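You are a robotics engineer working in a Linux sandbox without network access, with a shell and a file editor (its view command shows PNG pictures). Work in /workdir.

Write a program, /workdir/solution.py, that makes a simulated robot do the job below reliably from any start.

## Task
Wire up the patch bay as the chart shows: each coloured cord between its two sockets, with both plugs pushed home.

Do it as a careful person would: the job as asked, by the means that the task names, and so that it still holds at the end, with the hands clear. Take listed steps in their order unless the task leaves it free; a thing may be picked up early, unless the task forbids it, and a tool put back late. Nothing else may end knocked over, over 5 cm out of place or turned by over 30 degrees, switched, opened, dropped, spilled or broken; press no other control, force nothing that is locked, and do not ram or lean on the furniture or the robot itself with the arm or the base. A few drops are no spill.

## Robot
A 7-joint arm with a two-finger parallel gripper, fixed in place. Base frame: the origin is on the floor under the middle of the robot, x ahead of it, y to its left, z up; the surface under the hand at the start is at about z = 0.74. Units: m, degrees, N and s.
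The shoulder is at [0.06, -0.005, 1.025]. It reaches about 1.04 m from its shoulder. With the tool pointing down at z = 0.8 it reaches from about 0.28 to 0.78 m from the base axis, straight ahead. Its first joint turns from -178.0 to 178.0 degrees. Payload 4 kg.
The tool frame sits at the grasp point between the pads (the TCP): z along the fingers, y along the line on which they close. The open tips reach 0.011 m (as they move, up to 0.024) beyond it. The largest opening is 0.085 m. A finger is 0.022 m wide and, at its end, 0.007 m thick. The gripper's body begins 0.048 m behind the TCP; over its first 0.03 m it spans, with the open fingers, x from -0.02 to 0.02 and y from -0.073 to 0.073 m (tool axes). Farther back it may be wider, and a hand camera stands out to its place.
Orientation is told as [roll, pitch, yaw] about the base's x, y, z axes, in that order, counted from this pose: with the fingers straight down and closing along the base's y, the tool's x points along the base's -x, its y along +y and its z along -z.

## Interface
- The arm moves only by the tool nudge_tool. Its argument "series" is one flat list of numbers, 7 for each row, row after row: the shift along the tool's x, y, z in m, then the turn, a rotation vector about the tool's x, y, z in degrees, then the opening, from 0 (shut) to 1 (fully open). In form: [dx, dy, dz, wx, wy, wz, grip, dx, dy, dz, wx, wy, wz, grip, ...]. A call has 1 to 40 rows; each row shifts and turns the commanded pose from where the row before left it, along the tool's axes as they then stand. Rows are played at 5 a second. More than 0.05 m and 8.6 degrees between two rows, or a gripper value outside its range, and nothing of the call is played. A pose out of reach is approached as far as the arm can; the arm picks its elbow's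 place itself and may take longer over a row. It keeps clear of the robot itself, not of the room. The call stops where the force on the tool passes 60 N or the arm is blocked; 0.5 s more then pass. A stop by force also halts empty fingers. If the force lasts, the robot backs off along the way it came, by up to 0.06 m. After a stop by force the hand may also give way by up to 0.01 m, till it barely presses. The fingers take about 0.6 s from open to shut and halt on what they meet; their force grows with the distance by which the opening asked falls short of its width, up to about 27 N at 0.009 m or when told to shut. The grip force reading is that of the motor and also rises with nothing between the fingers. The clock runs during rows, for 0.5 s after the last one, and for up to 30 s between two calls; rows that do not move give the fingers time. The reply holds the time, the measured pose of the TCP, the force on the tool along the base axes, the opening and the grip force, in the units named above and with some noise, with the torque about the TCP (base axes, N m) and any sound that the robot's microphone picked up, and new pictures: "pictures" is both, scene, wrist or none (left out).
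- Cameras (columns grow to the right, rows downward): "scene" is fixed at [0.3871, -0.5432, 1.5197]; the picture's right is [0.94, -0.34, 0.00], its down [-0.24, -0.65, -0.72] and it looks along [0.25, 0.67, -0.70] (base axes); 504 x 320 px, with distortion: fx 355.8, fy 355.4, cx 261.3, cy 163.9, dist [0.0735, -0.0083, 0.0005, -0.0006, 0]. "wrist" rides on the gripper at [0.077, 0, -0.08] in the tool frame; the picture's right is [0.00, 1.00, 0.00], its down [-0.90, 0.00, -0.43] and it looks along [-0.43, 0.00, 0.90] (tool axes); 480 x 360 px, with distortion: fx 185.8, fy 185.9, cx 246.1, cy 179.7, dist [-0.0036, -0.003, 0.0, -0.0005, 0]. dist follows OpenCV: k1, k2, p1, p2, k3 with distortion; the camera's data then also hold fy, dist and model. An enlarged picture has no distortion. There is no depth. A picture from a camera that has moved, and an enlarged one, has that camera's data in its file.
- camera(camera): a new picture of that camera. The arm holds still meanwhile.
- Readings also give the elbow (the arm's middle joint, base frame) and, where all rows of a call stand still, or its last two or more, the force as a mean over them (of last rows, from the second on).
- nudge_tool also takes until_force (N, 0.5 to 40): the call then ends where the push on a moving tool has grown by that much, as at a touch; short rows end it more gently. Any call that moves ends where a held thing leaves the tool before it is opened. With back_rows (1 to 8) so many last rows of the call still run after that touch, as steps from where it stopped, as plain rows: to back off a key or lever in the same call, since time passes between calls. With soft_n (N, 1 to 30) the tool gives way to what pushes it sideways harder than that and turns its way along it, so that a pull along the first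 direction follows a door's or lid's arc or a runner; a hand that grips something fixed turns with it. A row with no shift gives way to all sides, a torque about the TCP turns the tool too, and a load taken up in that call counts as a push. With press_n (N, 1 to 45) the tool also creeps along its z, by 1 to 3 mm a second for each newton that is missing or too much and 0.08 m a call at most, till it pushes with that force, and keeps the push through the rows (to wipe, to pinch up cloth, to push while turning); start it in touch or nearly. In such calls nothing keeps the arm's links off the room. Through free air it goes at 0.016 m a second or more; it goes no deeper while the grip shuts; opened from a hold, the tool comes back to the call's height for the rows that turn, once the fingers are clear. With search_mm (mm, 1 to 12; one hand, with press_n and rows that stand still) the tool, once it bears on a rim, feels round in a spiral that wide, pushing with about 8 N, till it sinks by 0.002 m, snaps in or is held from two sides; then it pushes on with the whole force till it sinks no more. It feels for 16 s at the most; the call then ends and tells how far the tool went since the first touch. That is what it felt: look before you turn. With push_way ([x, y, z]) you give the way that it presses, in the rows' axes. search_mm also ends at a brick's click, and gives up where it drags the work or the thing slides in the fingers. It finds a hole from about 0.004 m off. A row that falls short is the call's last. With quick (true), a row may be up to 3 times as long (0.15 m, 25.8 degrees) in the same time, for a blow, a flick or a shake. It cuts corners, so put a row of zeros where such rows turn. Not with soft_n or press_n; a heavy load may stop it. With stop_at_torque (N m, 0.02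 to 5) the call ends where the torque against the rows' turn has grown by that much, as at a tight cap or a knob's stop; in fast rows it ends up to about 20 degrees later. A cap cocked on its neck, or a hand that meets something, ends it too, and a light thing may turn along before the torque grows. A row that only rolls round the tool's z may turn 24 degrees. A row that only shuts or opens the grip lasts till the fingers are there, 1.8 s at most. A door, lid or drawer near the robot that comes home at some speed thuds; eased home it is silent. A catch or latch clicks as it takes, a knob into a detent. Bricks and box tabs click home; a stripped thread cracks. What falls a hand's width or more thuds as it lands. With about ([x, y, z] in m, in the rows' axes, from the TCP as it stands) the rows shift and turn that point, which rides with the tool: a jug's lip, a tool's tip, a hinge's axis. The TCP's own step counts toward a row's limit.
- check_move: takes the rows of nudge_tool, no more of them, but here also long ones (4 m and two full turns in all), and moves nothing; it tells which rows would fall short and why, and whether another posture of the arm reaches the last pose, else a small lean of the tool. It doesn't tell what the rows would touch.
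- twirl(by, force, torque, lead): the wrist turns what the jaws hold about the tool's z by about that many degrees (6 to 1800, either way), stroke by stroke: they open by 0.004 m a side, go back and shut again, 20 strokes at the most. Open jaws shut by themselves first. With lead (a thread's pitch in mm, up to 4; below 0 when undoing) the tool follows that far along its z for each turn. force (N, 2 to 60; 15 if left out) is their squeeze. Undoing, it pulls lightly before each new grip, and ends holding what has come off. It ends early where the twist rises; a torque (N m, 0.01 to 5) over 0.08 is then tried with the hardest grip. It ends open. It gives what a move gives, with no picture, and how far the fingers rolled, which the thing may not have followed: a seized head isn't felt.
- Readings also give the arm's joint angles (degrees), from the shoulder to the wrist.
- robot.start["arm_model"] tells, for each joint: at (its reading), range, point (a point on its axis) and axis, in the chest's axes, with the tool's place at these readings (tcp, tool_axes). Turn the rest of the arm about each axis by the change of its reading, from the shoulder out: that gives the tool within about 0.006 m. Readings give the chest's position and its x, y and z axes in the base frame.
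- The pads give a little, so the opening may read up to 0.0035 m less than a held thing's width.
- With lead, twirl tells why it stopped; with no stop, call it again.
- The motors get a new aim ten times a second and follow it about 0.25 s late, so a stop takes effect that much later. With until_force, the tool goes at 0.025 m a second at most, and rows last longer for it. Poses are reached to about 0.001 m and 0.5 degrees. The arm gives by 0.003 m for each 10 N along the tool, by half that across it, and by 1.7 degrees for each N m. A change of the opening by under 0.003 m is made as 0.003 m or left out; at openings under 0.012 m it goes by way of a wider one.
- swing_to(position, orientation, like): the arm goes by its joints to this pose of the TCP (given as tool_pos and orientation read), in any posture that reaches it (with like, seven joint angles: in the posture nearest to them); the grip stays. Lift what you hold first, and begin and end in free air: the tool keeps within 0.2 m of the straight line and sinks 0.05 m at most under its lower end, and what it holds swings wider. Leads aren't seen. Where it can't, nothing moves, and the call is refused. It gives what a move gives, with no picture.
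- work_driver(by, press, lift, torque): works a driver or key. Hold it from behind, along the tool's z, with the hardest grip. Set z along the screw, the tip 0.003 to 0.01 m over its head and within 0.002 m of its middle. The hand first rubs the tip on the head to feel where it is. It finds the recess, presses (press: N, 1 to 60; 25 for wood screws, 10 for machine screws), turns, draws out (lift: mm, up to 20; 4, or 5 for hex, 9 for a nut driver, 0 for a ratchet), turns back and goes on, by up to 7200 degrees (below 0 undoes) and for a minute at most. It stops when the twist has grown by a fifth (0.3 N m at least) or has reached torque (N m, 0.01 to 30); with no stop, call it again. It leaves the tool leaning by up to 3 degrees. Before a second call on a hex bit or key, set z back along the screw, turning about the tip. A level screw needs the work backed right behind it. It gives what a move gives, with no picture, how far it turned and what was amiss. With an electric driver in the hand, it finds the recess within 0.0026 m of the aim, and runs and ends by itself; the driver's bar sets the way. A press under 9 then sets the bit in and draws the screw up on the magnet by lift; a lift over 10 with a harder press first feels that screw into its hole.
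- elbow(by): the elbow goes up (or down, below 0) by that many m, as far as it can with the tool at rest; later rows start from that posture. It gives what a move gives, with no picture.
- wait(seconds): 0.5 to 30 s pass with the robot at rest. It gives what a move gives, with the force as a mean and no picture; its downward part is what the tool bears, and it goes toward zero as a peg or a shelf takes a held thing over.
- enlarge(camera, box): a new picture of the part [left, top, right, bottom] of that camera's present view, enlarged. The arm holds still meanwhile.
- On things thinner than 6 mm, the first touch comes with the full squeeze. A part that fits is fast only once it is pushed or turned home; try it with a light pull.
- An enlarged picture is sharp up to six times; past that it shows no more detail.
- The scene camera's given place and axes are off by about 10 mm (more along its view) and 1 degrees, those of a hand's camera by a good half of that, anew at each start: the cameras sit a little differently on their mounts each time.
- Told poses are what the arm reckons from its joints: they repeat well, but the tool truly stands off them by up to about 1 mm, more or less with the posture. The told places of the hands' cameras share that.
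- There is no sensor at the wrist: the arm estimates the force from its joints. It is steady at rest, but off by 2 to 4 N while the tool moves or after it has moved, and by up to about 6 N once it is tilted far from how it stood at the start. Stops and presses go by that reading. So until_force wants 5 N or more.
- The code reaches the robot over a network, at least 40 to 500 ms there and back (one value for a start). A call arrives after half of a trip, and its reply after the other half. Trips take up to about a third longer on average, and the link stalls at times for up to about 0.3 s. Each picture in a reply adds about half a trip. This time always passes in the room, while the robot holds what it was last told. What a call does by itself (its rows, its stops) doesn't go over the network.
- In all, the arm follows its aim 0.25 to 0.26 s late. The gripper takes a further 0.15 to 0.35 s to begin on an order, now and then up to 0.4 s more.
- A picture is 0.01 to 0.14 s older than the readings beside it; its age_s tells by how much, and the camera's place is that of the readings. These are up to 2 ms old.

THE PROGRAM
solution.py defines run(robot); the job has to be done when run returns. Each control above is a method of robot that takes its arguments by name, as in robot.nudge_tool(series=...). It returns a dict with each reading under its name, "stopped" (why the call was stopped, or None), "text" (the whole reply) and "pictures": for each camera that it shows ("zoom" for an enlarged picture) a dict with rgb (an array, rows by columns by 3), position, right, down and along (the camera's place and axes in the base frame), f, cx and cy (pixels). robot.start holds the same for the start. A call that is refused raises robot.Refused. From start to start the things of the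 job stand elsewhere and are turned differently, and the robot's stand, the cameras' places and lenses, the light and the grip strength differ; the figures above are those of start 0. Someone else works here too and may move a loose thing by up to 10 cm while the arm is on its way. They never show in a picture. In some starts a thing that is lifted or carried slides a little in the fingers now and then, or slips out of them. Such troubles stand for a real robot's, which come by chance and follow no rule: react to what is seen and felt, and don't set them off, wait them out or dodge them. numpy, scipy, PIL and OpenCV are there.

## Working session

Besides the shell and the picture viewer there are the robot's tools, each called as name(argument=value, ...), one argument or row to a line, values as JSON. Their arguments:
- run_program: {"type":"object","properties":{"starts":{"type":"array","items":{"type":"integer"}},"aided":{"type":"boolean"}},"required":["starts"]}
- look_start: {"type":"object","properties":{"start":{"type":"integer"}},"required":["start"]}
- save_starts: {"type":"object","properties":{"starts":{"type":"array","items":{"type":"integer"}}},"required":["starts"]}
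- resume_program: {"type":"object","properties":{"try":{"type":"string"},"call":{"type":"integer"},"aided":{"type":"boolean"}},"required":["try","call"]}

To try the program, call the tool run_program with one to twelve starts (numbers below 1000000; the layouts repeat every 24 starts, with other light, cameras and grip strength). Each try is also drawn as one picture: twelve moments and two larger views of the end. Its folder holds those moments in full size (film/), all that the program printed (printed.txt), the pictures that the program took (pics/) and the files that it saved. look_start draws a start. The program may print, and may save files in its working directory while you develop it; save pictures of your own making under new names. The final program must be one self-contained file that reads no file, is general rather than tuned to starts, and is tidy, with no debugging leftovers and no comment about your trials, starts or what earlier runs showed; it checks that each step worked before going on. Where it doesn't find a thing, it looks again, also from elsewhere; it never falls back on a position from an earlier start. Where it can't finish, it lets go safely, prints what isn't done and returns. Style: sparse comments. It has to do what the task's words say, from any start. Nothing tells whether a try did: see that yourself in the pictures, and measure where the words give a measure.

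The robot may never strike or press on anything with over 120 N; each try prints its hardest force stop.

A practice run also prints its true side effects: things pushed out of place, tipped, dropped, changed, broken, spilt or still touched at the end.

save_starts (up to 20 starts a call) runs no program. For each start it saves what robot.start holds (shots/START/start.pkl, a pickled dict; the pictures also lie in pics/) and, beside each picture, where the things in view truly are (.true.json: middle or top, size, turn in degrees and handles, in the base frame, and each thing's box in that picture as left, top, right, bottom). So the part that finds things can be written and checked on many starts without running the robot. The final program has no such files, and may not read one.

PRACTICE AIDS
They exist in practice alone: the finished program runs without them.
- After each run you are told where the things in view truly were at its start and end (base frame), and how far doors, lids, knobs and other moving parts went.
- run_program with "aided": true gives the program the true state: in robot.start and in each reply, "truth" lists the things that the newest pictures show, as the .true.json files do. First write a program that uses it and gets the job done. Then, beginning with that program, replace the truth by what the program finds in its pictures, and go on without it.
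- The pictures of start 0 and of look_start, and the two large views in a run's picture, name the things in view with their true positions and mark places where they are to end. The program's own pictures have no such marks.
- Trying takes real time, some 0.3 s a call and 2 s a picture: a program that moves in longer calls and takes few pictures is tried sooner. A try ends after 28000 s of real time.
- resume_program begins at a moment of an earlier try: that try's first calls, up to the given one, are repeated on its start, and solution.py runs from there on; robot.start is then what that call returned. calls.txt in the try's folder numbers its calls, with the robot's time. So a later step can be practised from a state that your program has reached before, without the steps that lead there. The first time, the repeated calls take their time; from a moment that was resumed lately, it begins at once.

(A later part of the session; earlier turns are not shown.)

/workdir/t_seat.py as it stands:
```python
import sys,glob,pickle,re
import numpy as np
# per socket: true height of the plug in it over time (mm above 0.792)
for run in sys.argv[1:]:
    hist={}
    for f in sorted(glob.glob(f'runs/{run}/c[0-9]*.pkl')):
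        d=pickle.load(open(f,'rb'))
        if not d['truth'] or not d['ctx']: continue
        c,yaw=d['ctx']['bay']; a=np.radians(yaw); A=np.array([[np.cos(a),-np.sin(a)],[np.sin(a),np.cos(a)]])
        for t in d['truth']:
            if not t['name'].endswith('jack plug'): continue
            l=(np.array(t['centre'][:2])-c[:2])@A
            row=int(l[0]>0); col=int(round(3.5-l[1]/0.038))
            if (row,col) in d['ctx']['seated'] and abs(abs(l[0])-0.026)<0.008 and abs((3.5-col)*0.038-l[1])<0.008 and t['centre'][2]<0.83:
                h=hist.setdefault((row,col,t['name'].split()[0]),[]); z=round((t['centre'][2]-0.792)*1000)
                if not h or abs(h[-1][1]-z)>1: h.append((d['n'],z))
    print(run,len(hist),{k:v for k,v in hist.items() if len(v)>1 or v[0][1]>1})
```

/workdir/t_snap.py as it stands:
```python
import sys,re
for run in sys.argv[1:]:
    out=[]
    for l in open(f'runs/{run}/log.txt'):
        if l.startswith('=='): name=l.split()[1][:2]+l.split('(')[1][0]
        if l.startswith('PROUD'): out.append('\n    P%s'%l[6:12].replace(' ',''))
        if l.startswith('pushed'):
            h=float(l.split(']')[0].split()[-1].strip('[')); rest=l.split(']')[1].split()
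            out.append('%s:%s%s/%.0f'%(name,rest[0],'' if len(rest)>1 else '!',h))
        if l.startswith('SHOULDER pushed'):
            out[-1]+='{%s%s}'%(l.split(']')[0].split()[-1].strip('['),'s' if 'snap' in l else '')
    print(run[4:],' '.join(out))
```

run_program(
  starts=[49,50,51,53,54,55,56,59,60,61,63,47],
  aided=true,
)

```text
start 49: the program ran to its end; ended at 1461 s after 670 calls; force stops 0; side effects: none; picture: runs/028_start49/film.png
truly, at the start (base frame, m): orange patch cord middle [0.539, -0.129, 0.752]; orange jack plug middle [0.522, -0.011, 0.756], turned -179.0 degrees; orange jack plug middle [0.556, -0.011, 0.756], turned -180.0 degrees; green patch cord middle [0.539, 0.589, 0.752]; green jack plug middle [0.522, 0.471, 0.756], turned 0.0 degrees; green jack plug middle [0.556, 0.471, 0.756], turned -1.0 degrees; red patch cord middle [0.613, 0.589, 0.752]; red jack plug middle [0.596, 0.471, 0.756], turned 0.0 degrees; red jack plug middle [0.63, 0.471, 0.756], turned -180.0 degrees; white patch cord middle [0.687, 0.589, 0.752]; white jack plug middle [0.67, 0.471, 0.756], turned 0.0 degrees; white jack plug middle [0.704, 0.471, 0.756], turned -1.0 degrees; purple patch cord middle [0.761, 0.589, 0.752]; purple jack plug middle [0.744, 0.471, 0.756], turned -1.0 degrees; purple jack plug middle [0.778, 0.471, 0.756], turned -180.0 degrees; blue patch cord middle [0.613, -0.129, 0.752]
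truly, at the end (base frame, m): orange patch cord middle [0.617, 0.257, 0.844]; orange jack plug middle [0.598, 0.165, 0.792], turned 118.0 degrees; orange jack plug middle [0.544, 0.317, 0.792], turned -79.0 degrees; green patch cord middle [0.525, 0.265, 0.818]; green jack plug middle [0.546, 0.203, 0.792], turned -76.0 degrees; green jack plug middle [0.597, 0.279, 0.792], turned 5.0 degrees; red patch cord middle [0.617, 0.294, 0.815]; red jack plug middle [0.596, 0.355, 0.792], turned 98.0 degrees; red jack plug middle [0.545, 0.279, 0.792], turned -130.0 degrees; white patch cord middle [0.546, 0.19, 0.826]; white jack plug middle [0.598, 0.203, 0.792], turned -152.0 degrees; white jack plug middle [0.545, 0.241, 0.793], turned 95.0 degrees; purple patch cord middle [0.553, 0.148, 0.832]; purple jack plug middle [0.547, 0.089, 0.792], turned -82.0 degrees; purple jack plug middle [0.599, 0.127, 0.792], turned 156.0 degrees; blue patch cord middle [0.539, 0.314, 0.815]
pink cord: the plug slipped out of the fingers
All cords are wired.

start 50: the program ran to its end; ended at 1452 s after 643 calls; force stops 0; side effects: none; picture: runs/028_start50/film.png
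truly, at the start (base frame, m): orange patch cord middle [0.539, -0.229, 0.752]; orange jack plug middle [0.522, -0.111, 0.756], turned -179.0 degrees; orange jack plug middle [0.556, -0.111, 0.756], turned -180.0 degrees; green patch cord middle [0.528, 0.488, 0.752]; green jack plug middle [0.526, 0.369, 0.756], turned 7.0 degrees; green jack plug middle [0.56, 0.373, 0.756], turned 6.0 degrees; red patch cord middle [0.601, 0.498, 0.752]; red jack plug middle [0.599, 0.378, 0.756], turned 7.0 degrees; red jack plug middle [0.633, 0.383, 0.756], turned -173.0 degrees; white patch cord middle [0.675, 0.507, 0.752]; white jack plug middle [0.673, 0.388, 0.756], turned 7.0 degrees; white jack plug middle [0.706, 0.392, 0.756], turned 6.0 degrees; purple patch cord middle [0.748, 0.516, 0.752]; purple jack plug middle [0.746, 0.397, 0.756], turned 7.0 degrees; purple jack plug middle [0.78, 0.401, 0.756], turned -173.0 degrees; blue patch cord middle [0.613, -0.229, 0.752]
truly, at the end (base frame, m): orange patch cord middle [0.648, 0.155, 0.847]; orange jack plug middle [0.622, 0.066, 0.792], turned 109.0 degrees; orange jack plug middle [0.578, 0.22, 0.792], turned -79.0 degrees; green patch cord middle [0.566, 0.177, 0.825]; green jack plug middle [0.572, 0.106, 0.792], turned -86.0 degrees; green jack plug middle [0.628, 0.18, 0.792], turned 152.0 degrees; red patch cord middle [0.567, 0.236, 0.82]; red jack plug middle [0.576, 0.182, 0.792], turned -70.0 degrees; red jack plug middle [0.632, 0.255, 0.792], turned 175.0 degrees; white patch cord middle [0.571, 0.093, 0.825]; white jack plug middle [0.624, 0.104, 0.792], turned -156.0 degrees; white jack plug middle [0.574, 0.144, 0.792], turned 65.0 degrees; purple patch cord middle [0.577, 0.05, 0.832]; purple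 jack plug middle [0.566, -0.008, 0.792], turned -86.0 degrees; purple jack plug middle [0.62, 0.028, 0.792], turned 152.0 degrees; blue patch cord middle [0.649, 0.267, 0.816]
All cords are wired.

start 51: the program ran to its end; ended at 1676 s after 664 calls; force stops 0; side effects: none; picture: runs/028_start51/film.png
truly, at the start (base frame, m): orange patch cord middle [0.539, -0.329, 0.752]; orange jack plug middle [0.522, -0.211, 0.756], turned -179.0 degrees; orange jack plug middle [0.556, -0.211, 0.756], turned -180.0 degrees; green patch cord middle [0.539, 0.389, 0.752]; green jack plug middle [0.522, 0.271, 0.756], turned 0.0 degrees; green jack plug middle [0.556, 0.271, 0.756], turned -1.0 degrees; red patch cord middle [0.613, 0.389, 0.752]; red jack plug middle [0.596, 0.271, 0.756], turned -1.0 degrees; red jack plug middle [0.63, 0.271, 0.756], turned -180.0 degrees; white patch cord middle [0.687, 0.389, 0.752]; white jack plug middle [0.67, 0.271, 0.756], turned 0.0 degrees; white jack plug middle [0.704, 0.271, 0.756], turned -1.0 degrees; purple patch cord middle [0.761, 0.389, 0.752]; purple jack plug middle [0.744, 0.271, 0.756], turned -1.0 degrees; purple jack plug middle [0.778, 0.271, 0.756], turned -180.0 degrees; blue patch cord middle [0.613, -0.329, 0.752]
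truly, at the end (base frame, m): orange patch cord middle [0.616, 0.057, 0.828]; orange jack plug middle [0.605, -0.03, 0.792], turned 103.0 degrees; orange jack plug middle [0.546, 0.119, 0.792], turned -77.0 degrees; green patch cord middle [0.539, 0.069, 0.818]; green jack plug middle [0.551, 0.005, 0.792], turned -80.0 degrees; green jack plug middle [0.6, 0.084, 0.792], turned 157.0 degrees; red patch cord middle [0.616, 0.098, 0.811]; red jack plug middle [0.596, 0.159, 0.792], turned 100.0 degrees; red jack plug middle [0.548, 0.081, 0.792], turned -128.0 degrees; white patch cord middle [0.552, -0.01, 0.829]; white jack plug middle [0.603, 0.007, 0.792], turned -148.0 degrees; white jack plug middle [0.55, 0.043, 0.792], turned 72.0 degrees; purple patch cord middle [0.56, -0.05, 0.831]; purple jack plug middle [0.557, -0.109, 0.792], turned -81.0 degrees; purple jack plug middle [0.607, -0.068, 0.792], turned 159.0 degrees; blue patch cord middle [0.615, 0.167, 0.813]
white cord: the plug slipped out of the fingers
All cords are wired.

start 53: the program ran to its end; ended at 1711 s after 670 calls; force stops 0; side effects: none; picture: runs/028_start53/film.png
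truly, at the start (base frame, m): orange patch cord middle [0.537, -0.276, 0.752]; orange jack plug middle [0.523, -0.158, 0.756], turned 179.0 degrees; orange jack plug middle [0.557, -0.159, 0.756], turned 179.0 degrees; green patch cord middle [0.539, 0.439, 0.752]; green jack plug middle [0.522, 0.321, 0.756], turned 0.0 degrees; green jack plug middle [0.556, 0.321, 0.756], turned -1.0 degrees; red patch cord middle [0.613, 0.439, 0.752]; red jack plug middle [0.596, 0.321, 0.756], turned -1.0 degrees; red jack plug middle [0.63, 0.321, 0.756], turned -180.0 degrees; white patch cord middle [0.687, 0.439, 0.752]; white jack plug middle [0.67, 0.321, 0.756], turned 0.0 degrees; white jack plug middle [0.704, 0.321, 0.756], turned -1.0 degrees; purple patch cord middle [0.761, 0.439, 0.752]; purple jack plug middle [0.744, 0.321, 0.756], turned -1.0 degrees; purple jack plug middle [0.778, 0.321, 0.756], turned -180.0 degrees; blue patch cord middle [0.611, -0.278, 0.752]
truly, at the end (base frame, m): orange patch cord middle [0.545, 0.089, 0.838]; orange jack plug middle [0.564, 0.177, 0.792], turned -82.0 degrees; orange jack plug middle [0.606, 0.022, 0.792], turned 7.0 degrees; green patch cord middle [0.627, 0.077, 0.807]; green jack plug middle [0.613, 0.136, 0.792], turned 85.0 degrees; green jack plug middle [0.556, 0.063, 0.792], turned -127.0 degrees; red patch cord middle [0.627, 0.145, 0.82]; red jack plug middle [0.618, 0.211, 0.792], turned 91.0 degrees; red jack plug middle [0.561, 0.139, 0.792], turned -116.0 degrees; white patch cord middle [0.554, 0.049, 0.824]; white jack plug middle [0.608, 0.06, 0.792], turned -155.0 degrees; white jack plug middle [0.559, 0.101, 0.792], turned 64.0 degrees; purple patch cord middle [0.559, 0.004, 0.834];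 purple jack plug middle [0.549, -0.051, 0.792], turned -87.0 degrees; purple jack plug middle [0.603, -0.016, 0.792], turned 152.0 degrees; blue patch cord middle [0.639, 0.223, 0.816]
pink cord: the plug slipped out of the fingers
All cords are wired.

start 54: the program ran to its end; ended at 1538 s after 666 calls; force stops 0; side effects: none; picture: runs/028_start54/film.png
truly, at the start (base frame, m): orange patch cord middle [0.539, -0.229, 0.752]; orange jack plug middle [0.522, -0.111, 0.756], turned -179.0 degrees; orange jack plug middle [0.556, -0.111, 0.756], turned -180.0 degrees; green patch cord middle [0.533, 0.498, 0.752]; green jack plug middle [0.525, 0.379, 0.756], turned 4.0 degrees; green jack plug middle [0.559, 0.382, 0.756], turned 4.0 degrees; red patch cord middle [0.606, 0.504, 0.752]; red jack plug middle [0.599, 0.385, 0.756], turned 4.0 degrees; red jack plug middle [0.632, 0.387, 0.756], turned -175.0 degrees; white patch cord middle [0.68, 0.509, 0.752]; white jack plug middle [0.672, 0.391, 0.756], turned 4.0 degrees; white jack plug middle [0.706, 0.393, 0.756], turned 4.0 degrees; purple patch cord middle [0.754, 0.515, 0.752]; purple jack plug middle [0.746, 0.396, 0.756], turned 4.0 degrees; purple jack plug middle [0.78, 0.399, 0.756], turned -175.0 degrees; blue patch cord middle [0.613, -0.229, 0.752]
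truly, at the end (base frame, m): orange patch cord middle [0.533, 0.145, 0.837]; orange jack plug middle [0.556, 0.232, 0.792], turned -117.0 degrees; orange jack plug middle [0.594, 0.076, 0.792], turned 7.0 degrees; green patch cord middle [0.617, 0.14, 0.808]; green jack plug middle [0.604, 0.19, 0.792], turned 61.0 degrees; green jack plug middle [0.546, 0.118, 0.792], turned -121.0 degrees; red patch cord middle [0.543, 0.254, 0.822]; red jack plug middle [0.552, 0.194, 0.792], turned -74.0 degrees; red jack plug middle [0.61, 0.265, 0.792], turned 157.0 degrees; white patch cord middle [0.545, 0.106, 0.823]; white jack plug middle [0.598, 0.114, 0.792], turned -157.0 degrees; white jack plug middle [0.549, 0.156, 0.792], turned 67.0 degrees; purple patch cord middle [0.546, 0.055, 0.826]; purple jack plug middle [0.536, 0.005, 0.792], turned -89.0 degrees; purple jack plug middle [0.591, 0.038, 0.792], turned 150.0 degrees; blue patch cord middle [0.608, 0.246, 0.82]
green cord: the arm cannot go on from this grasp
All cords are wired.

start 55: the program ran to its end; ended at 1562 s after 703 calls; force stops 0; side effects: none; picture: runs/028_start55/film.png
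truly, at the start (base frame, m): orange patch cord middle [0.539, -0.229, 0.752]; orange jack plug middle [0.522, -0.111, 0.756], turned -179.0 degrees; orange jack plug middle [0.556, -0.111, 0.756], turned -180.0 degrees; green patch cord middle [0.539, 0.49, 0.752]; green jack plug middle [0.526, 0.372, 0.756], turned 2.0 degrees; green jack plug middle [0.56, 0.373, 0.756], turned 1.0 degrees; red patch cord middle [0.613, 0.493, 0.752]; red jack plug middle [0.6, 0.374, 0.756], turned 1.0 degrees; red jack plug middle [0.633, 0.375, 0.756], turned -178.0 degrees; white patch cord middle [0.687, 0.494, 0.752]; white jack plug middle [0.674, 0.376, 0.756], turned 2.0 degrees; white jack plug middle [0.708, 0.377, 0.756], turned 1.0 degrees; purple patch cord middle [0.761, 0.497, 0.752]; purple jack plug middle [0.748, 0.379, 0.756], turned 1.0 degrees; purple jack plug middle [0.781, 0.38, 0.756], turned -178.0 degrees; blue patch cord middle [0.613, -0.229, 0.752]
truly, at the end (base frame, m): orange patch cord middle [0.618, 0.151, 0.825]; orange jack plug middle [0.61, 0.065, 0.792], turned 116.0 degrees; orange jack plug middle [0.553, 0.215, 0.793], turned -65.0 degrees; green patch cord middle [0.544, 0.164, 0.822]; green jack plug middle [0.557, 0.102, 0.792], turned -80.0 degrees; green jack plug middle [0.606, 0.179, 0.792], turned 155.0 degrees; red patch cord middle [0.543, 0.222, 0.82]; red jack plug middle [0.603, 0.255, 0.792], turned -13.0 degrees; red jack plug middle [0.554, 0.177, 0.792], turned 113.0 degrees; white patch cord middle [0.555, 0.087, 0.828]; white jack plug middle [0.609, 0.103, 0.792], turned -149.0 degrees; white jack plug middle [0.555, 0.14, 0.792], turned 71.0 degrees; purple patch cord middle [0.566, 0.049, 0.834]; purple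 jack plug middle [0.561, -0.012, 0.792], turned -81.0 degrees; purple jack plug middle [0.611, 0.027, 0.792], turned 157.0 degrees; blue patch cord middle [0.617, 0.264, 0.807]
All cords are wired.

start 56: the program ran to its end; ended at 1600 s after 736 calls; force stops 0; side effects: none; picture: runs/028_start56/film.png
truly, at the start (base frame, m): orange patch cord middle [0.589, -0.229, 0.752]; orange jack plug middle [0.572, -0.111, 0.756], turned -179.0 degrees; orange jack plug middle [0.606, -0.111, 0.756], turned -180.0 degrees; green patch cord middle [0.591, 0.505, 0.752]; green jack plug middle [0.574, 0.387, 0.756], turned 0.0 degrees; green jack plug middle [0.608, 0.387, 0.756], turned -1.0 degrees; red patch cord middle [0.665, 0.505, 0.752]; red jack plug middle [0.648, 0.387, 0.756], turned -1.0 degrees; red jack plug middle [0.682, 0.387, 0.756], turned -180.0 degrees; white patch cord middle [0.739, 0.505, 0.752]; white jack plug middle [0.722, 0.387, 0.756], turned 0.0 degrees; white jack plug middle [0.756, 0.387, 0.756], turned -1.0 degrees; purple patch cord middle [0.813, 0.505, 0.752]; purple jack plug middle [0.796, 0.387, 0.756], turned -1.0 degrees; purple jack plug middle [0.83, 0.387, 0.756], turned -180.0 degrees; blue patch cord middle [0.663, -0.229, 0.752]
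truly, at the end (base frame, m): orange patch cord middle [0.593, 0.136, 0.835]; orange jack plug middle [0.612, 0.223, 0.792], turned -116.0 degrees; orange jack plug middle [0.659, 0.069, 0.792], turned 24.0 degrees; green patch cord middle [0.679, 0.135, 0.812]; green jack plug middle [0.663, 0.183, 0.792], turned 110.0 degrees; green jack plug middle [0.609, 0.109, 0.792], turned -129.0 degrees; red patch cord middle [0.601, 0.238, 0.822]; red jack plug middle [0.611, 0.185, 0.792], turned -71.0 degrees; red jack plug middle [0.665, 0.259, 0.792], turned 178.0 degrees; white patch cord middle [0.607, 0.097, 0.824]; white jack plug middle [0.661, 0.107, 0.792], turned -154.0 degrees; white jack plug middle [0.61, 0.147, 0.792], turned 79.0 degrees; purple patch cord middle [0.596, 0.037, 0.816]; purple jack plug middle [0.605, -0.005, 0.792], turned -68.0 degrees; purple jack plug middle [0.658, 0.031, 0.792], turned 154.0 degrees; blue patch cord middle [0.69, 0.27, 0.824]
All cords are wired.

start 59: the program ran to its end; ended at 2611 s after 1123 calls; force stops 0; side effects: none; picture: runs/028_start59/film.png
truly, at the start (base frame, m): orange patch cord middle [0.589, -0.229, 0.752]; orange jack plug middle [0.572, -0.111, 0.756], turned -179.0 degrees; orange jack plug middle [0.606, -0.111, 0.756], turned -180.0 degrees; green patch cord middle [0.586, 0.494, 0.752]; green jack plug middle [0.571, 0.376, 0.756], turned 1.0 degrees; green jack plug middle [0.605, 0.376, 0.756], turned 0.0 degrees; red patch cord middle [0.659, 0.496, 0.752]; red jack plug middle [0.645, 0.377, 0.756], turned 1.0 degrees; red jack plug middle [0.679, 0.378, 0.756], turned -179.0 degrees; white patch cord middle [0.734, 0.497, 0.752]; white jack plug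 middle [0.719, 0.379, 0.756], turned 1.0 degrees; white jack plug middle [0.753, 0.38, 0.756], turned 0.0 degrees; purple patch cord middle [0.807, 0.499, 0.752]; purple jack plug middle [0.793, 0.381, 0.756], turned 1.0 degrees; purple jack plug middle [0.827, 0.381, 0.756], turned -179.0 degrees; blue patch cord middle [0.663, -0.229, 0.752]
truly, at the end (base frame, m): orange patch cord middle [0.587, 0.131, 0.838]; orange jack plug middle [0.601, 0.218, 0.792], turned -105.0 degrees; orange jack plug middle [0.658, 0.068, 0.792], turned 24.0 degrees; green patch cord middle [0.614, 0.158, 0.81]; green jack plug middle [0.605, 0.104, 0.792], turned -78.0 degrees; green jack plug middle [0.654, 0.182, 0.792], turned -118.0 degrees; red patch cord middle [0.589, 0.224, 0.813]; red jack plug middle [0.651, 0.258, 0.792], turned -1.0 degrees; red jack plug middle [0.602, 0.18, 0.792], turned 121.0 degrees; white patch cord middle [0.603, 0.097, 0.815]; white jack plug middle [0.657, 0.106, 0.792], turned -142.0 degrees; white jack plug middle [0.603, 0.142, 0.792], turned 87.0 degrees; purple patch cord middle [0.61, 0.034, 0.819]; purple jack plug middle [0.61, -0.01, 0.792], turned -69.0 degrees; purple jack plug middle [0.66, 0.03, 0.792], turned 157.0 degrees; blue patch cord middle [0.672, 0.27, 0.818]
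Not done: white

start 60: the program ran to its end; ended at 1317 s after 632 calls; force stops 0; side effects: none; picture: runs/028_start60/film.png
truly, at the start (base frame, m): orange patch cord middle [0.529, -0.226, 0.752]; orange jack plug middle [0.521, -0.107, 0.756], turned 177.0 degrees; orange jack plug middle [0.555, -0.11, 0.756], turned 176.0 degrees; green patch cord middle [0.538, 0.494, 0.752]; green jack plug middle [0.525, 0.376, 0.756], turned 2.0 degrees; green jack plug middle [0.558, 0.377, 0.756], turned 1.0 degrees; red patch cord middle [0.611, 0.497, 0.752]; red jack plug middle [0.598, 0.379, 0.756], turned 2.0 degrees; red jack plug middle [0.632, 0.38, 0.756], turned -178.0 degrees; white patch cord middle [0.686, 0.5, 0.752]; white jack plug middle [0.672, 0.381, 0.756], turned 2.0 degrees; white jack plug middle [0.706, 0.383, 0.756], turned 1.0 degrees; purple patch cord middle [0.759, 0.502, 0.752]; purple jack plug middle [0.746, 0.384, 0.756], turned 1.0 degrees; purple jack plug middle [0.78, 0.385, 0.756], turned -178.0 degrees; blue patch cord middle [0.604, -0.231, 0.752]
truly, at the end (base frame, m): orange patch cord middle [0.614, 0.163, 0.826]; orange jack plug middle [0.608, 0.075, 0.792], turned 147.0 degrees; orange jack plug middle [0.547, 0.224, 0.792], turned -63.0 degrees; green patch cord middle [0.623, 0.129, 0.804]; green jack plug middle [0.601, 0.189, 0.792], turned 118.0 degrees; green jack plug middle [0.553, 0.11, 0.792], turned -126.0 degrees; red patch cord middle [0.532, 0.239, 0.821]; red jack plug middle [0.549, 0.186, 0.792], turned -66.0 degrees; red jack plug middle [0.596, 0.265, 0.792], turned 169.0 degrees; white patch cord middle [0.553, 0.095, 0.825]; white jack plug middle [0.606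, 0.113, 0.792], turned -133.0 degrees; white jack plug middle [0.551, 0.148, 0.792], turned 75.0 degrees; purple patch cord middle [0.564, 0.053, 0.83]; purple jack plug middle [0.561, -0.004, 0.792], turned -79.0 degrees; purple jack plug middle [0.61, 0.037, 0.792], turned 161.0 degrees; blue patch cord middle [0.613, 0.282, 0.822]
All cords are wired.

start 61: the program ran to its end; ended at 1472 s after 682 calls; force stops 0; side effects: none; picture: runs/028_start61/film.png
truly, at the start (base frame, m): orange patch cord middle [0.589, -0.279, 0.752]; orange jack plug middle [0.572, -0.161, 0.756], turned -179.0 degrees; orange jack plug middle [0.606, -0.161, 0.756], turned -180.0 degrees; green patch cord middle [0.589, 0.439, 0.752]; green jack plug middle [0.572, 0.321, 0.756], turned 0.0 degrees; green jack plug middle [0.606, 0.321, 0.756], turned -1.0 degrees; red patch cord middle [0.663, 0.439, 0.752]; red jack plug middle [0.646, 0.321, 0.756], turned 0.0 degrees; red jack plug middle [0.68, 0.321, 0.756], turned -180.0 degrees; white patch cord middle [0.737, 0.439, 0.752]; white jack plug middle [0.72, 0.321, 0.756], turned 0.0 degrees; white jack plug middle [0.754, 0.321, 0.756], turned -1.0 degrees; purple patch cord middle [0.811, 0.439, 0.752]; purple jack plug middle [0.794, 0.321, 0.756], turned -1.0 degrees; purple jack plug middle [0.828, 0.321, 0.756], turned -180.0 degrees; blue patch cord middle [0.663, -0.279, 0.752]
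truly, at the end (base frame, m): orange patch cord middle [0.682, 0.107, 0.838]; orange jack plug middle [0.66, 0.019, 0.792], turned 140.0 degrees; orange jack plug middle [0.617, 0.173, 0.792], turned -80.0 degrees; green patch cord middle [0.681, 0.087, 0.809]; green jack plug middle [0.666, 0.133, 0.793], turned 106.0 degrees; green jack plug middle [0.61, 0.06, 0.792], turned -110.0 degrees; red patch cord middle [0.613, 0.199, 0.826]; red jack plug middle [0.615, 0.135, 0.792], turned -86.0 degrees; red jack plug middle [0.671, 0.209, 0.792], turned 177.0 degrees; white patch cord middle [0.609, 0.046, 0.824]; white jack plug middle [0.662, 0.057, 0.792], turned -156.0 degrees; white jack plug middle [0.612, 0.098, 0.792], turned 68.0 degrees; purple patch cord middle [0.614, 0.005, 0.832]; purple jack plug middle [0.604, -0.054, 0.793], turned -87.0 degrees; purple jack plug middle [0.658, -0.019, 0.792], turned 154.0 degrees; blue patch cord middle [0.688, 0.216, 0.809]
All cords are wired.

start 63: the program ran to its end; ended at 1633 s after 693 calls; force stops 0; side effects: none; picture: runs/028_start63/film.png
truly, at the start (base frame, m): orange patch cord middle [0.539, -0.129, 0.752]; orange jack plug middle [0.522, -0.011, 0.756], turned -179.0 degrees; orange jack plug middle [0.556, -0.011, 0.756], turned -180.0 degrees; green patch cord middle [0.539, 0.589, 0.752]; green jack plug middle [0.522, 0.471, 0.756], turned 0.0 degrees; green jack plug middle [0.556, 0.471, 0.756], turned -1.0 degrees; red patch cord middle [0.613, 0.589, 0.752]; red jack plug middle [0.596, 0.471, 0.756], turned -1.0 degrees; red jack plug middle [0.63, 0.471, 0.756], turned -180.0 degrees; white patch cord middle [0.687, 0.589, 0.752]; white jack plug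 middle [0.67, 0.471, 0.756], turned 0.0 degrees; white jack plug middle [0.704, 0.471, 0.756], turned -1.0 degrees; purple patch cord middle [0.761, 0.589, 0.752]; purple jack plug middle [0.744, 0.471, 0.756], turned -1.0 degrees; purple jack plug middle [0.778, 0.471, 0.756], turned -180.0 degrees; blue patch cord middle [0.613, -0.129, 0.752]
truly, at the end (base frame, m): orange patch cord middle [0.602, 0.257, 0.849]; orange jack plug middle [0.584, 0.166, 0.792], turned 115.0 degrees; orange jack plug middle [0.527, 0.316, 0.792], turned -75.0 degrees; green patch cord middle [0.533, 0.267, 0.828]; green jack plug middle [0.531, 0.202, 0.792], turned -71.0 degrees; green jack plug middle [0.58, 0.28, 0.792], turned -115.0 degrees; red patch cord middle [0.525, 0.337, 0.819]; red jack plug middle [0.528, 0.278, 0.792], turned -76.0 degrees; red jack plug middle [0.578, 0.356, 0.792], turned -175.0 degrees; white patch cord middle [0.53, 0.189, 0.826]; white jack plug middle [0.583, 0.204, 0.792], turned -150.0 degrees; white jack plug middle [0.53, 0.24, 0.793], turned 70.0 degrees; purple patch cord middle [0.539, 0.145, 0.831]; purple jack plug middle [0.535, 0.088, 0.792], turned -81.0 degrees; purple jack plug middle [0.586, 0.128, 0.792], turned 159.0 degrees; blue patch cord middle [0.528, 0.308, 0.816]
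All cords are wired.

start 47: the program ran to its end; ended at 1898 s after 805 calls; force stops 0; side effects: none; picture: runs/028_start47/film.png
truly, at the start (base frame, m): orange patch cord middle [0.541, -0.332, 0.752]; orange jack plug middle [0.527, -0.213, 0.756], turned 180.0 degrees; orange jack plug middle [0.561, -0.214, 0.756], turned 179.0 degrees; green patch cord middle [0.535, 0.386, 0.752]; green jack plug middle [0.52, 0.268, 0.756], turned 1.0 degrees; green jack plug middle [0.554, 0.268, 0.756], turned 0.0 degrees; red patch cord middle [0.608, 0.388, 0.752]; red jack plug middle [0.594, 0.269, 0.756], turned 1.0 degrees; red jack plug middle [0.628, 0.27, 0.756], turned -179.0 degrees; white patch cord middle [0.683, 0.389, 0.752]; white jack plug middle [0.668, 0.271, 0.756], turned 1.0 degrees; white jack plug middle [0.702, 0.272, 0.756], turned 0.0 degrees; purple patch cord middle [0.756, 0.391, 0.752]; purple jack plug middle [0.742, 0.272, 0.756], turned 1.0 degrees; purple jack plug middle [0.776, 0.273, 0.756], turned -179.0 degrees; blue patch cord middle [0.615, -0.333, 0.752]
truly, at the end (base frame, m): orange patch cord middle [0.614, 0.066, 0.837]; orange jack plug middle [0.556, 0.125, 0.792], turned 70.0 degrees; orange jack plug middle [0.6, -0.029, 0.792], turned -99.0 degrees; green patch cord middle [0.621, 0.029, 0.806]; green jack plug middle [0.606, 0.085, 0.792], turned 111.0 degrees; green jack plug middle [0.55, 0.011, 0.792], turned -131.0 degrees; red patch cord middle [0.625, 0.096, 0.813]; red jack plug middle [0.609, 0.161, 0.792], turned 95.0 degrees; red jack plug middle [0.554, 0.087, 0.792], turned -129.0 degrees; white patch cord middle [0.546, -0.001, 0.825]; white jack plug middle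 [0.602, 0.009, 0.792], turned -149.0 degrees; white jack plug middle [0.552, 0.049, 0.792], turned 69.0 degrees; purple patch cord middle [0.547, -0.044, 0.836]; purple jack plug middle [0.544, -0.102, 0.792], turned -85.0 degrees; purple jack plug middle [0.598, -0.067, 0.792], turned 152.0 degrees; blue patch cord middle [0.563, 0.12, 0.816]
All cords are wired.
```

```bash
cd /workdir; python3 t_snap.py $(ls runs | grep ^028) | sed -E 's/ [a-z]{2}[01]:(0|25)\/-?[012]( |$)/ . /g; s/ [a-z]{2}[01]:(0|25)\/-?[012]( |$)/ . /g'; python3 t_seat.py $(ls runs | grep ^028) | cut -c1-420; for r in $(ls runs | grep ^028); do echo -n "$r: "; grep -B1 "^BAY MOVED" runs/$r/log.txt | grep ^bay | tr '\n' ';'; grep "^TROUBLE\|^MISSED\|^STIR\|^SLID\|^HOOKED\|^UNPLUG\|^GONE" runs/$r/log.txt | cut -c1-40| tr '\n' ';'; echo; done
```

```text
start47 re0:25/-3 . . . gr0:25/-3{-0.6} . . . . . or0:45!/-4{1.7}{2.8s}{6.}{11.2} . or1:25/-8{-0.5} . . . . 
start49 . . . . . gr1:35/-1{-0.2} . ye1:25/1{-0.3} . . . . . . . . 
start50 . . . . . . . . . . . . . . pi0:25/1{-0.8} . 
start51 re0:35/-2{-0.5} . . . . . . . . . . . pu0:35/-2{-0.2} . . . 
start53 . . . . . . . . . . or0:35/-2{-0.7} . pu0:35/-2{-0.5} . . . 
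start54 . . . bl1:35/-13{-0.8} . . . . . . . . . . pi0:45/-4{-0.8} . 
start55 . . . . . gr1:35/-2{-0.7} . ye1:35/-3{-0.9} . . . . . pu1:35/-3{-0.7} . pi1:35!/-7{-0.6s}
start56 . re1:35/-2{-0.8} . . . . . . . . . . . . pi0:35/-2 . 
    P(0,6){-0.2}
start59 . . bl0:35/-6{-0.7} . . . . . . . or0:35/-1{-0.8} . . . pi0:45!/-3{2.}{-0.6s} . 
    P(0,3){1.2}{8.8} 
    P(0,3){-12.8}{11.1}{12.1}{11.3} 
    P(0,3){11.4}{10.2}{10.7}{11.}
start60 . . . . . gr1:35/-2{-0.8} . ye1:35/-2{-0.8} . . or0:35/-2{-0.7} . . . pi0:35/-3{-0.7} . 
start61 . . bl0:35/-1{-0.7} bl1:35/-2{-1.1} . . ye0:35/-0{-0.7} ye1:35/-0{-0.7} . . . . . . . . 
start63 . . . . gr0:35/-1{-0.7} . . . . . . . pu0:35/-1{-0.3} . pi0:35/-2{-0.3} . 
028_start47 10 {(0, 1, 'orange'): [(442, 3), (459, 7), (477, 4), (493, 6), (512, 3), (527, 6), (545, 0)]}
028_start49 10 {}
028_start50 10 {}
028_start51 10 {}
028_start53 10 {}
028_start54 10 {}
028_start55 10 {}
028_start56 10 {}
028_start59 10 {(0, 3, 'white'): [(382, 0), (755, 2), (773, 0), (845, 2), (863, 0), (880, 2), (899, 0), (1010, 2), (1028, 0), (1045, 2), (1064, 0), (1083, 5), (1101, 0)]}
028_start60 10 {}
028_start61 10 {}
028_start63 10 {}
028_start47: UNPLUG [-1.7  2.  40.2] [-2.1  1.2 -0.7];MISSED;
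028_start49: TROUBLE the plug slipped out of the fing;
028_start50: 
028_start51: TROUBLE the plug slipped out of the fing;
028_start53: HOOKED 0;HOOKED 1;HOOKED 2;HOOKED 3;TROUBLE the plug slipped out of the fing;
028_start54: TROUBLE the arm cannot go on from this g;
028_start55: HOOKED 0;HOOKED 1;HOOKED 2;
028_start56: 
028_start59: 
028_start60: 
028_start61: 
028_start63: 
```

```bash
cd /workdir; ls; ls src; wc -l src/*; cat build.sh; cat strip.py
```

```text
ba0.py
build.sh
ed.py
kin0.py
mkres.py
mont.py
off.py
pics
runs
seg.py
sheet.py
shots
solution.py
solution_014.py
solution_023.py
src
src_012
src_014
src_023
src_028
start0
strip.py
t_above.py
t_baypos.py
t_cal.py
t_col.py
t_fine.py
t_geo.py
t_held.py
t_map.py
t_panel.py
t_plan.py
t_seat.py
t_sight.py
t_snap.py
t_stand.py
t_w.py
tri.py
v
a_core.py
b_bay.py
c2_held.py
c_sight.py
d_plan.py
dev.py
e1.py
e2.py
e_job.py
x_base.py
x_hook.py
x_pull.py
x_push.py
x_resume.py
x_seat.py
x_secure.py
x_wing.py
   419 src/a_core.py
   158 src/b_bay.py
    50 src/c2_held.py
   239 src/c_sight.py
   327 src/d_plan.py
    66 src/dev.py
    31 src/e1.py
    81 src/e2.py
   629 src/e_job.py
    62 src/x_base.py
    19 src/x_hook.py
    36 src/x_pull.py
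    30 src/x_push.py
    13 src/x_resume.py
    33 src/x_seat.py
     7 src/x_secure.py
    20 src/x_wing.py
  2220 total
#!/bin/sh
cd /workdir && cat src/a_core.py src/b_bay.py src/c_sight.py src/c2_held.py src/d_plan.py src/dev.py src/e_job.py > solution.py && python3 -m py_compile solution.py && rm -rf __pycache__
import re
src=''.join(open(f'src/{p}.py').read() for p in 'a_core b_bay c_sight c2_held d_plan e_job'.split())
src=src.replace('list(self.chart.items())[:NCORDS]','self.chart.items()')
lines=[l for l in src.split('\n') if not l.strip().startswith('dlog(') and '#dev' not in l]
open('solution.py','w').write('\n'.join(lines).rstrip()+'\n')
```

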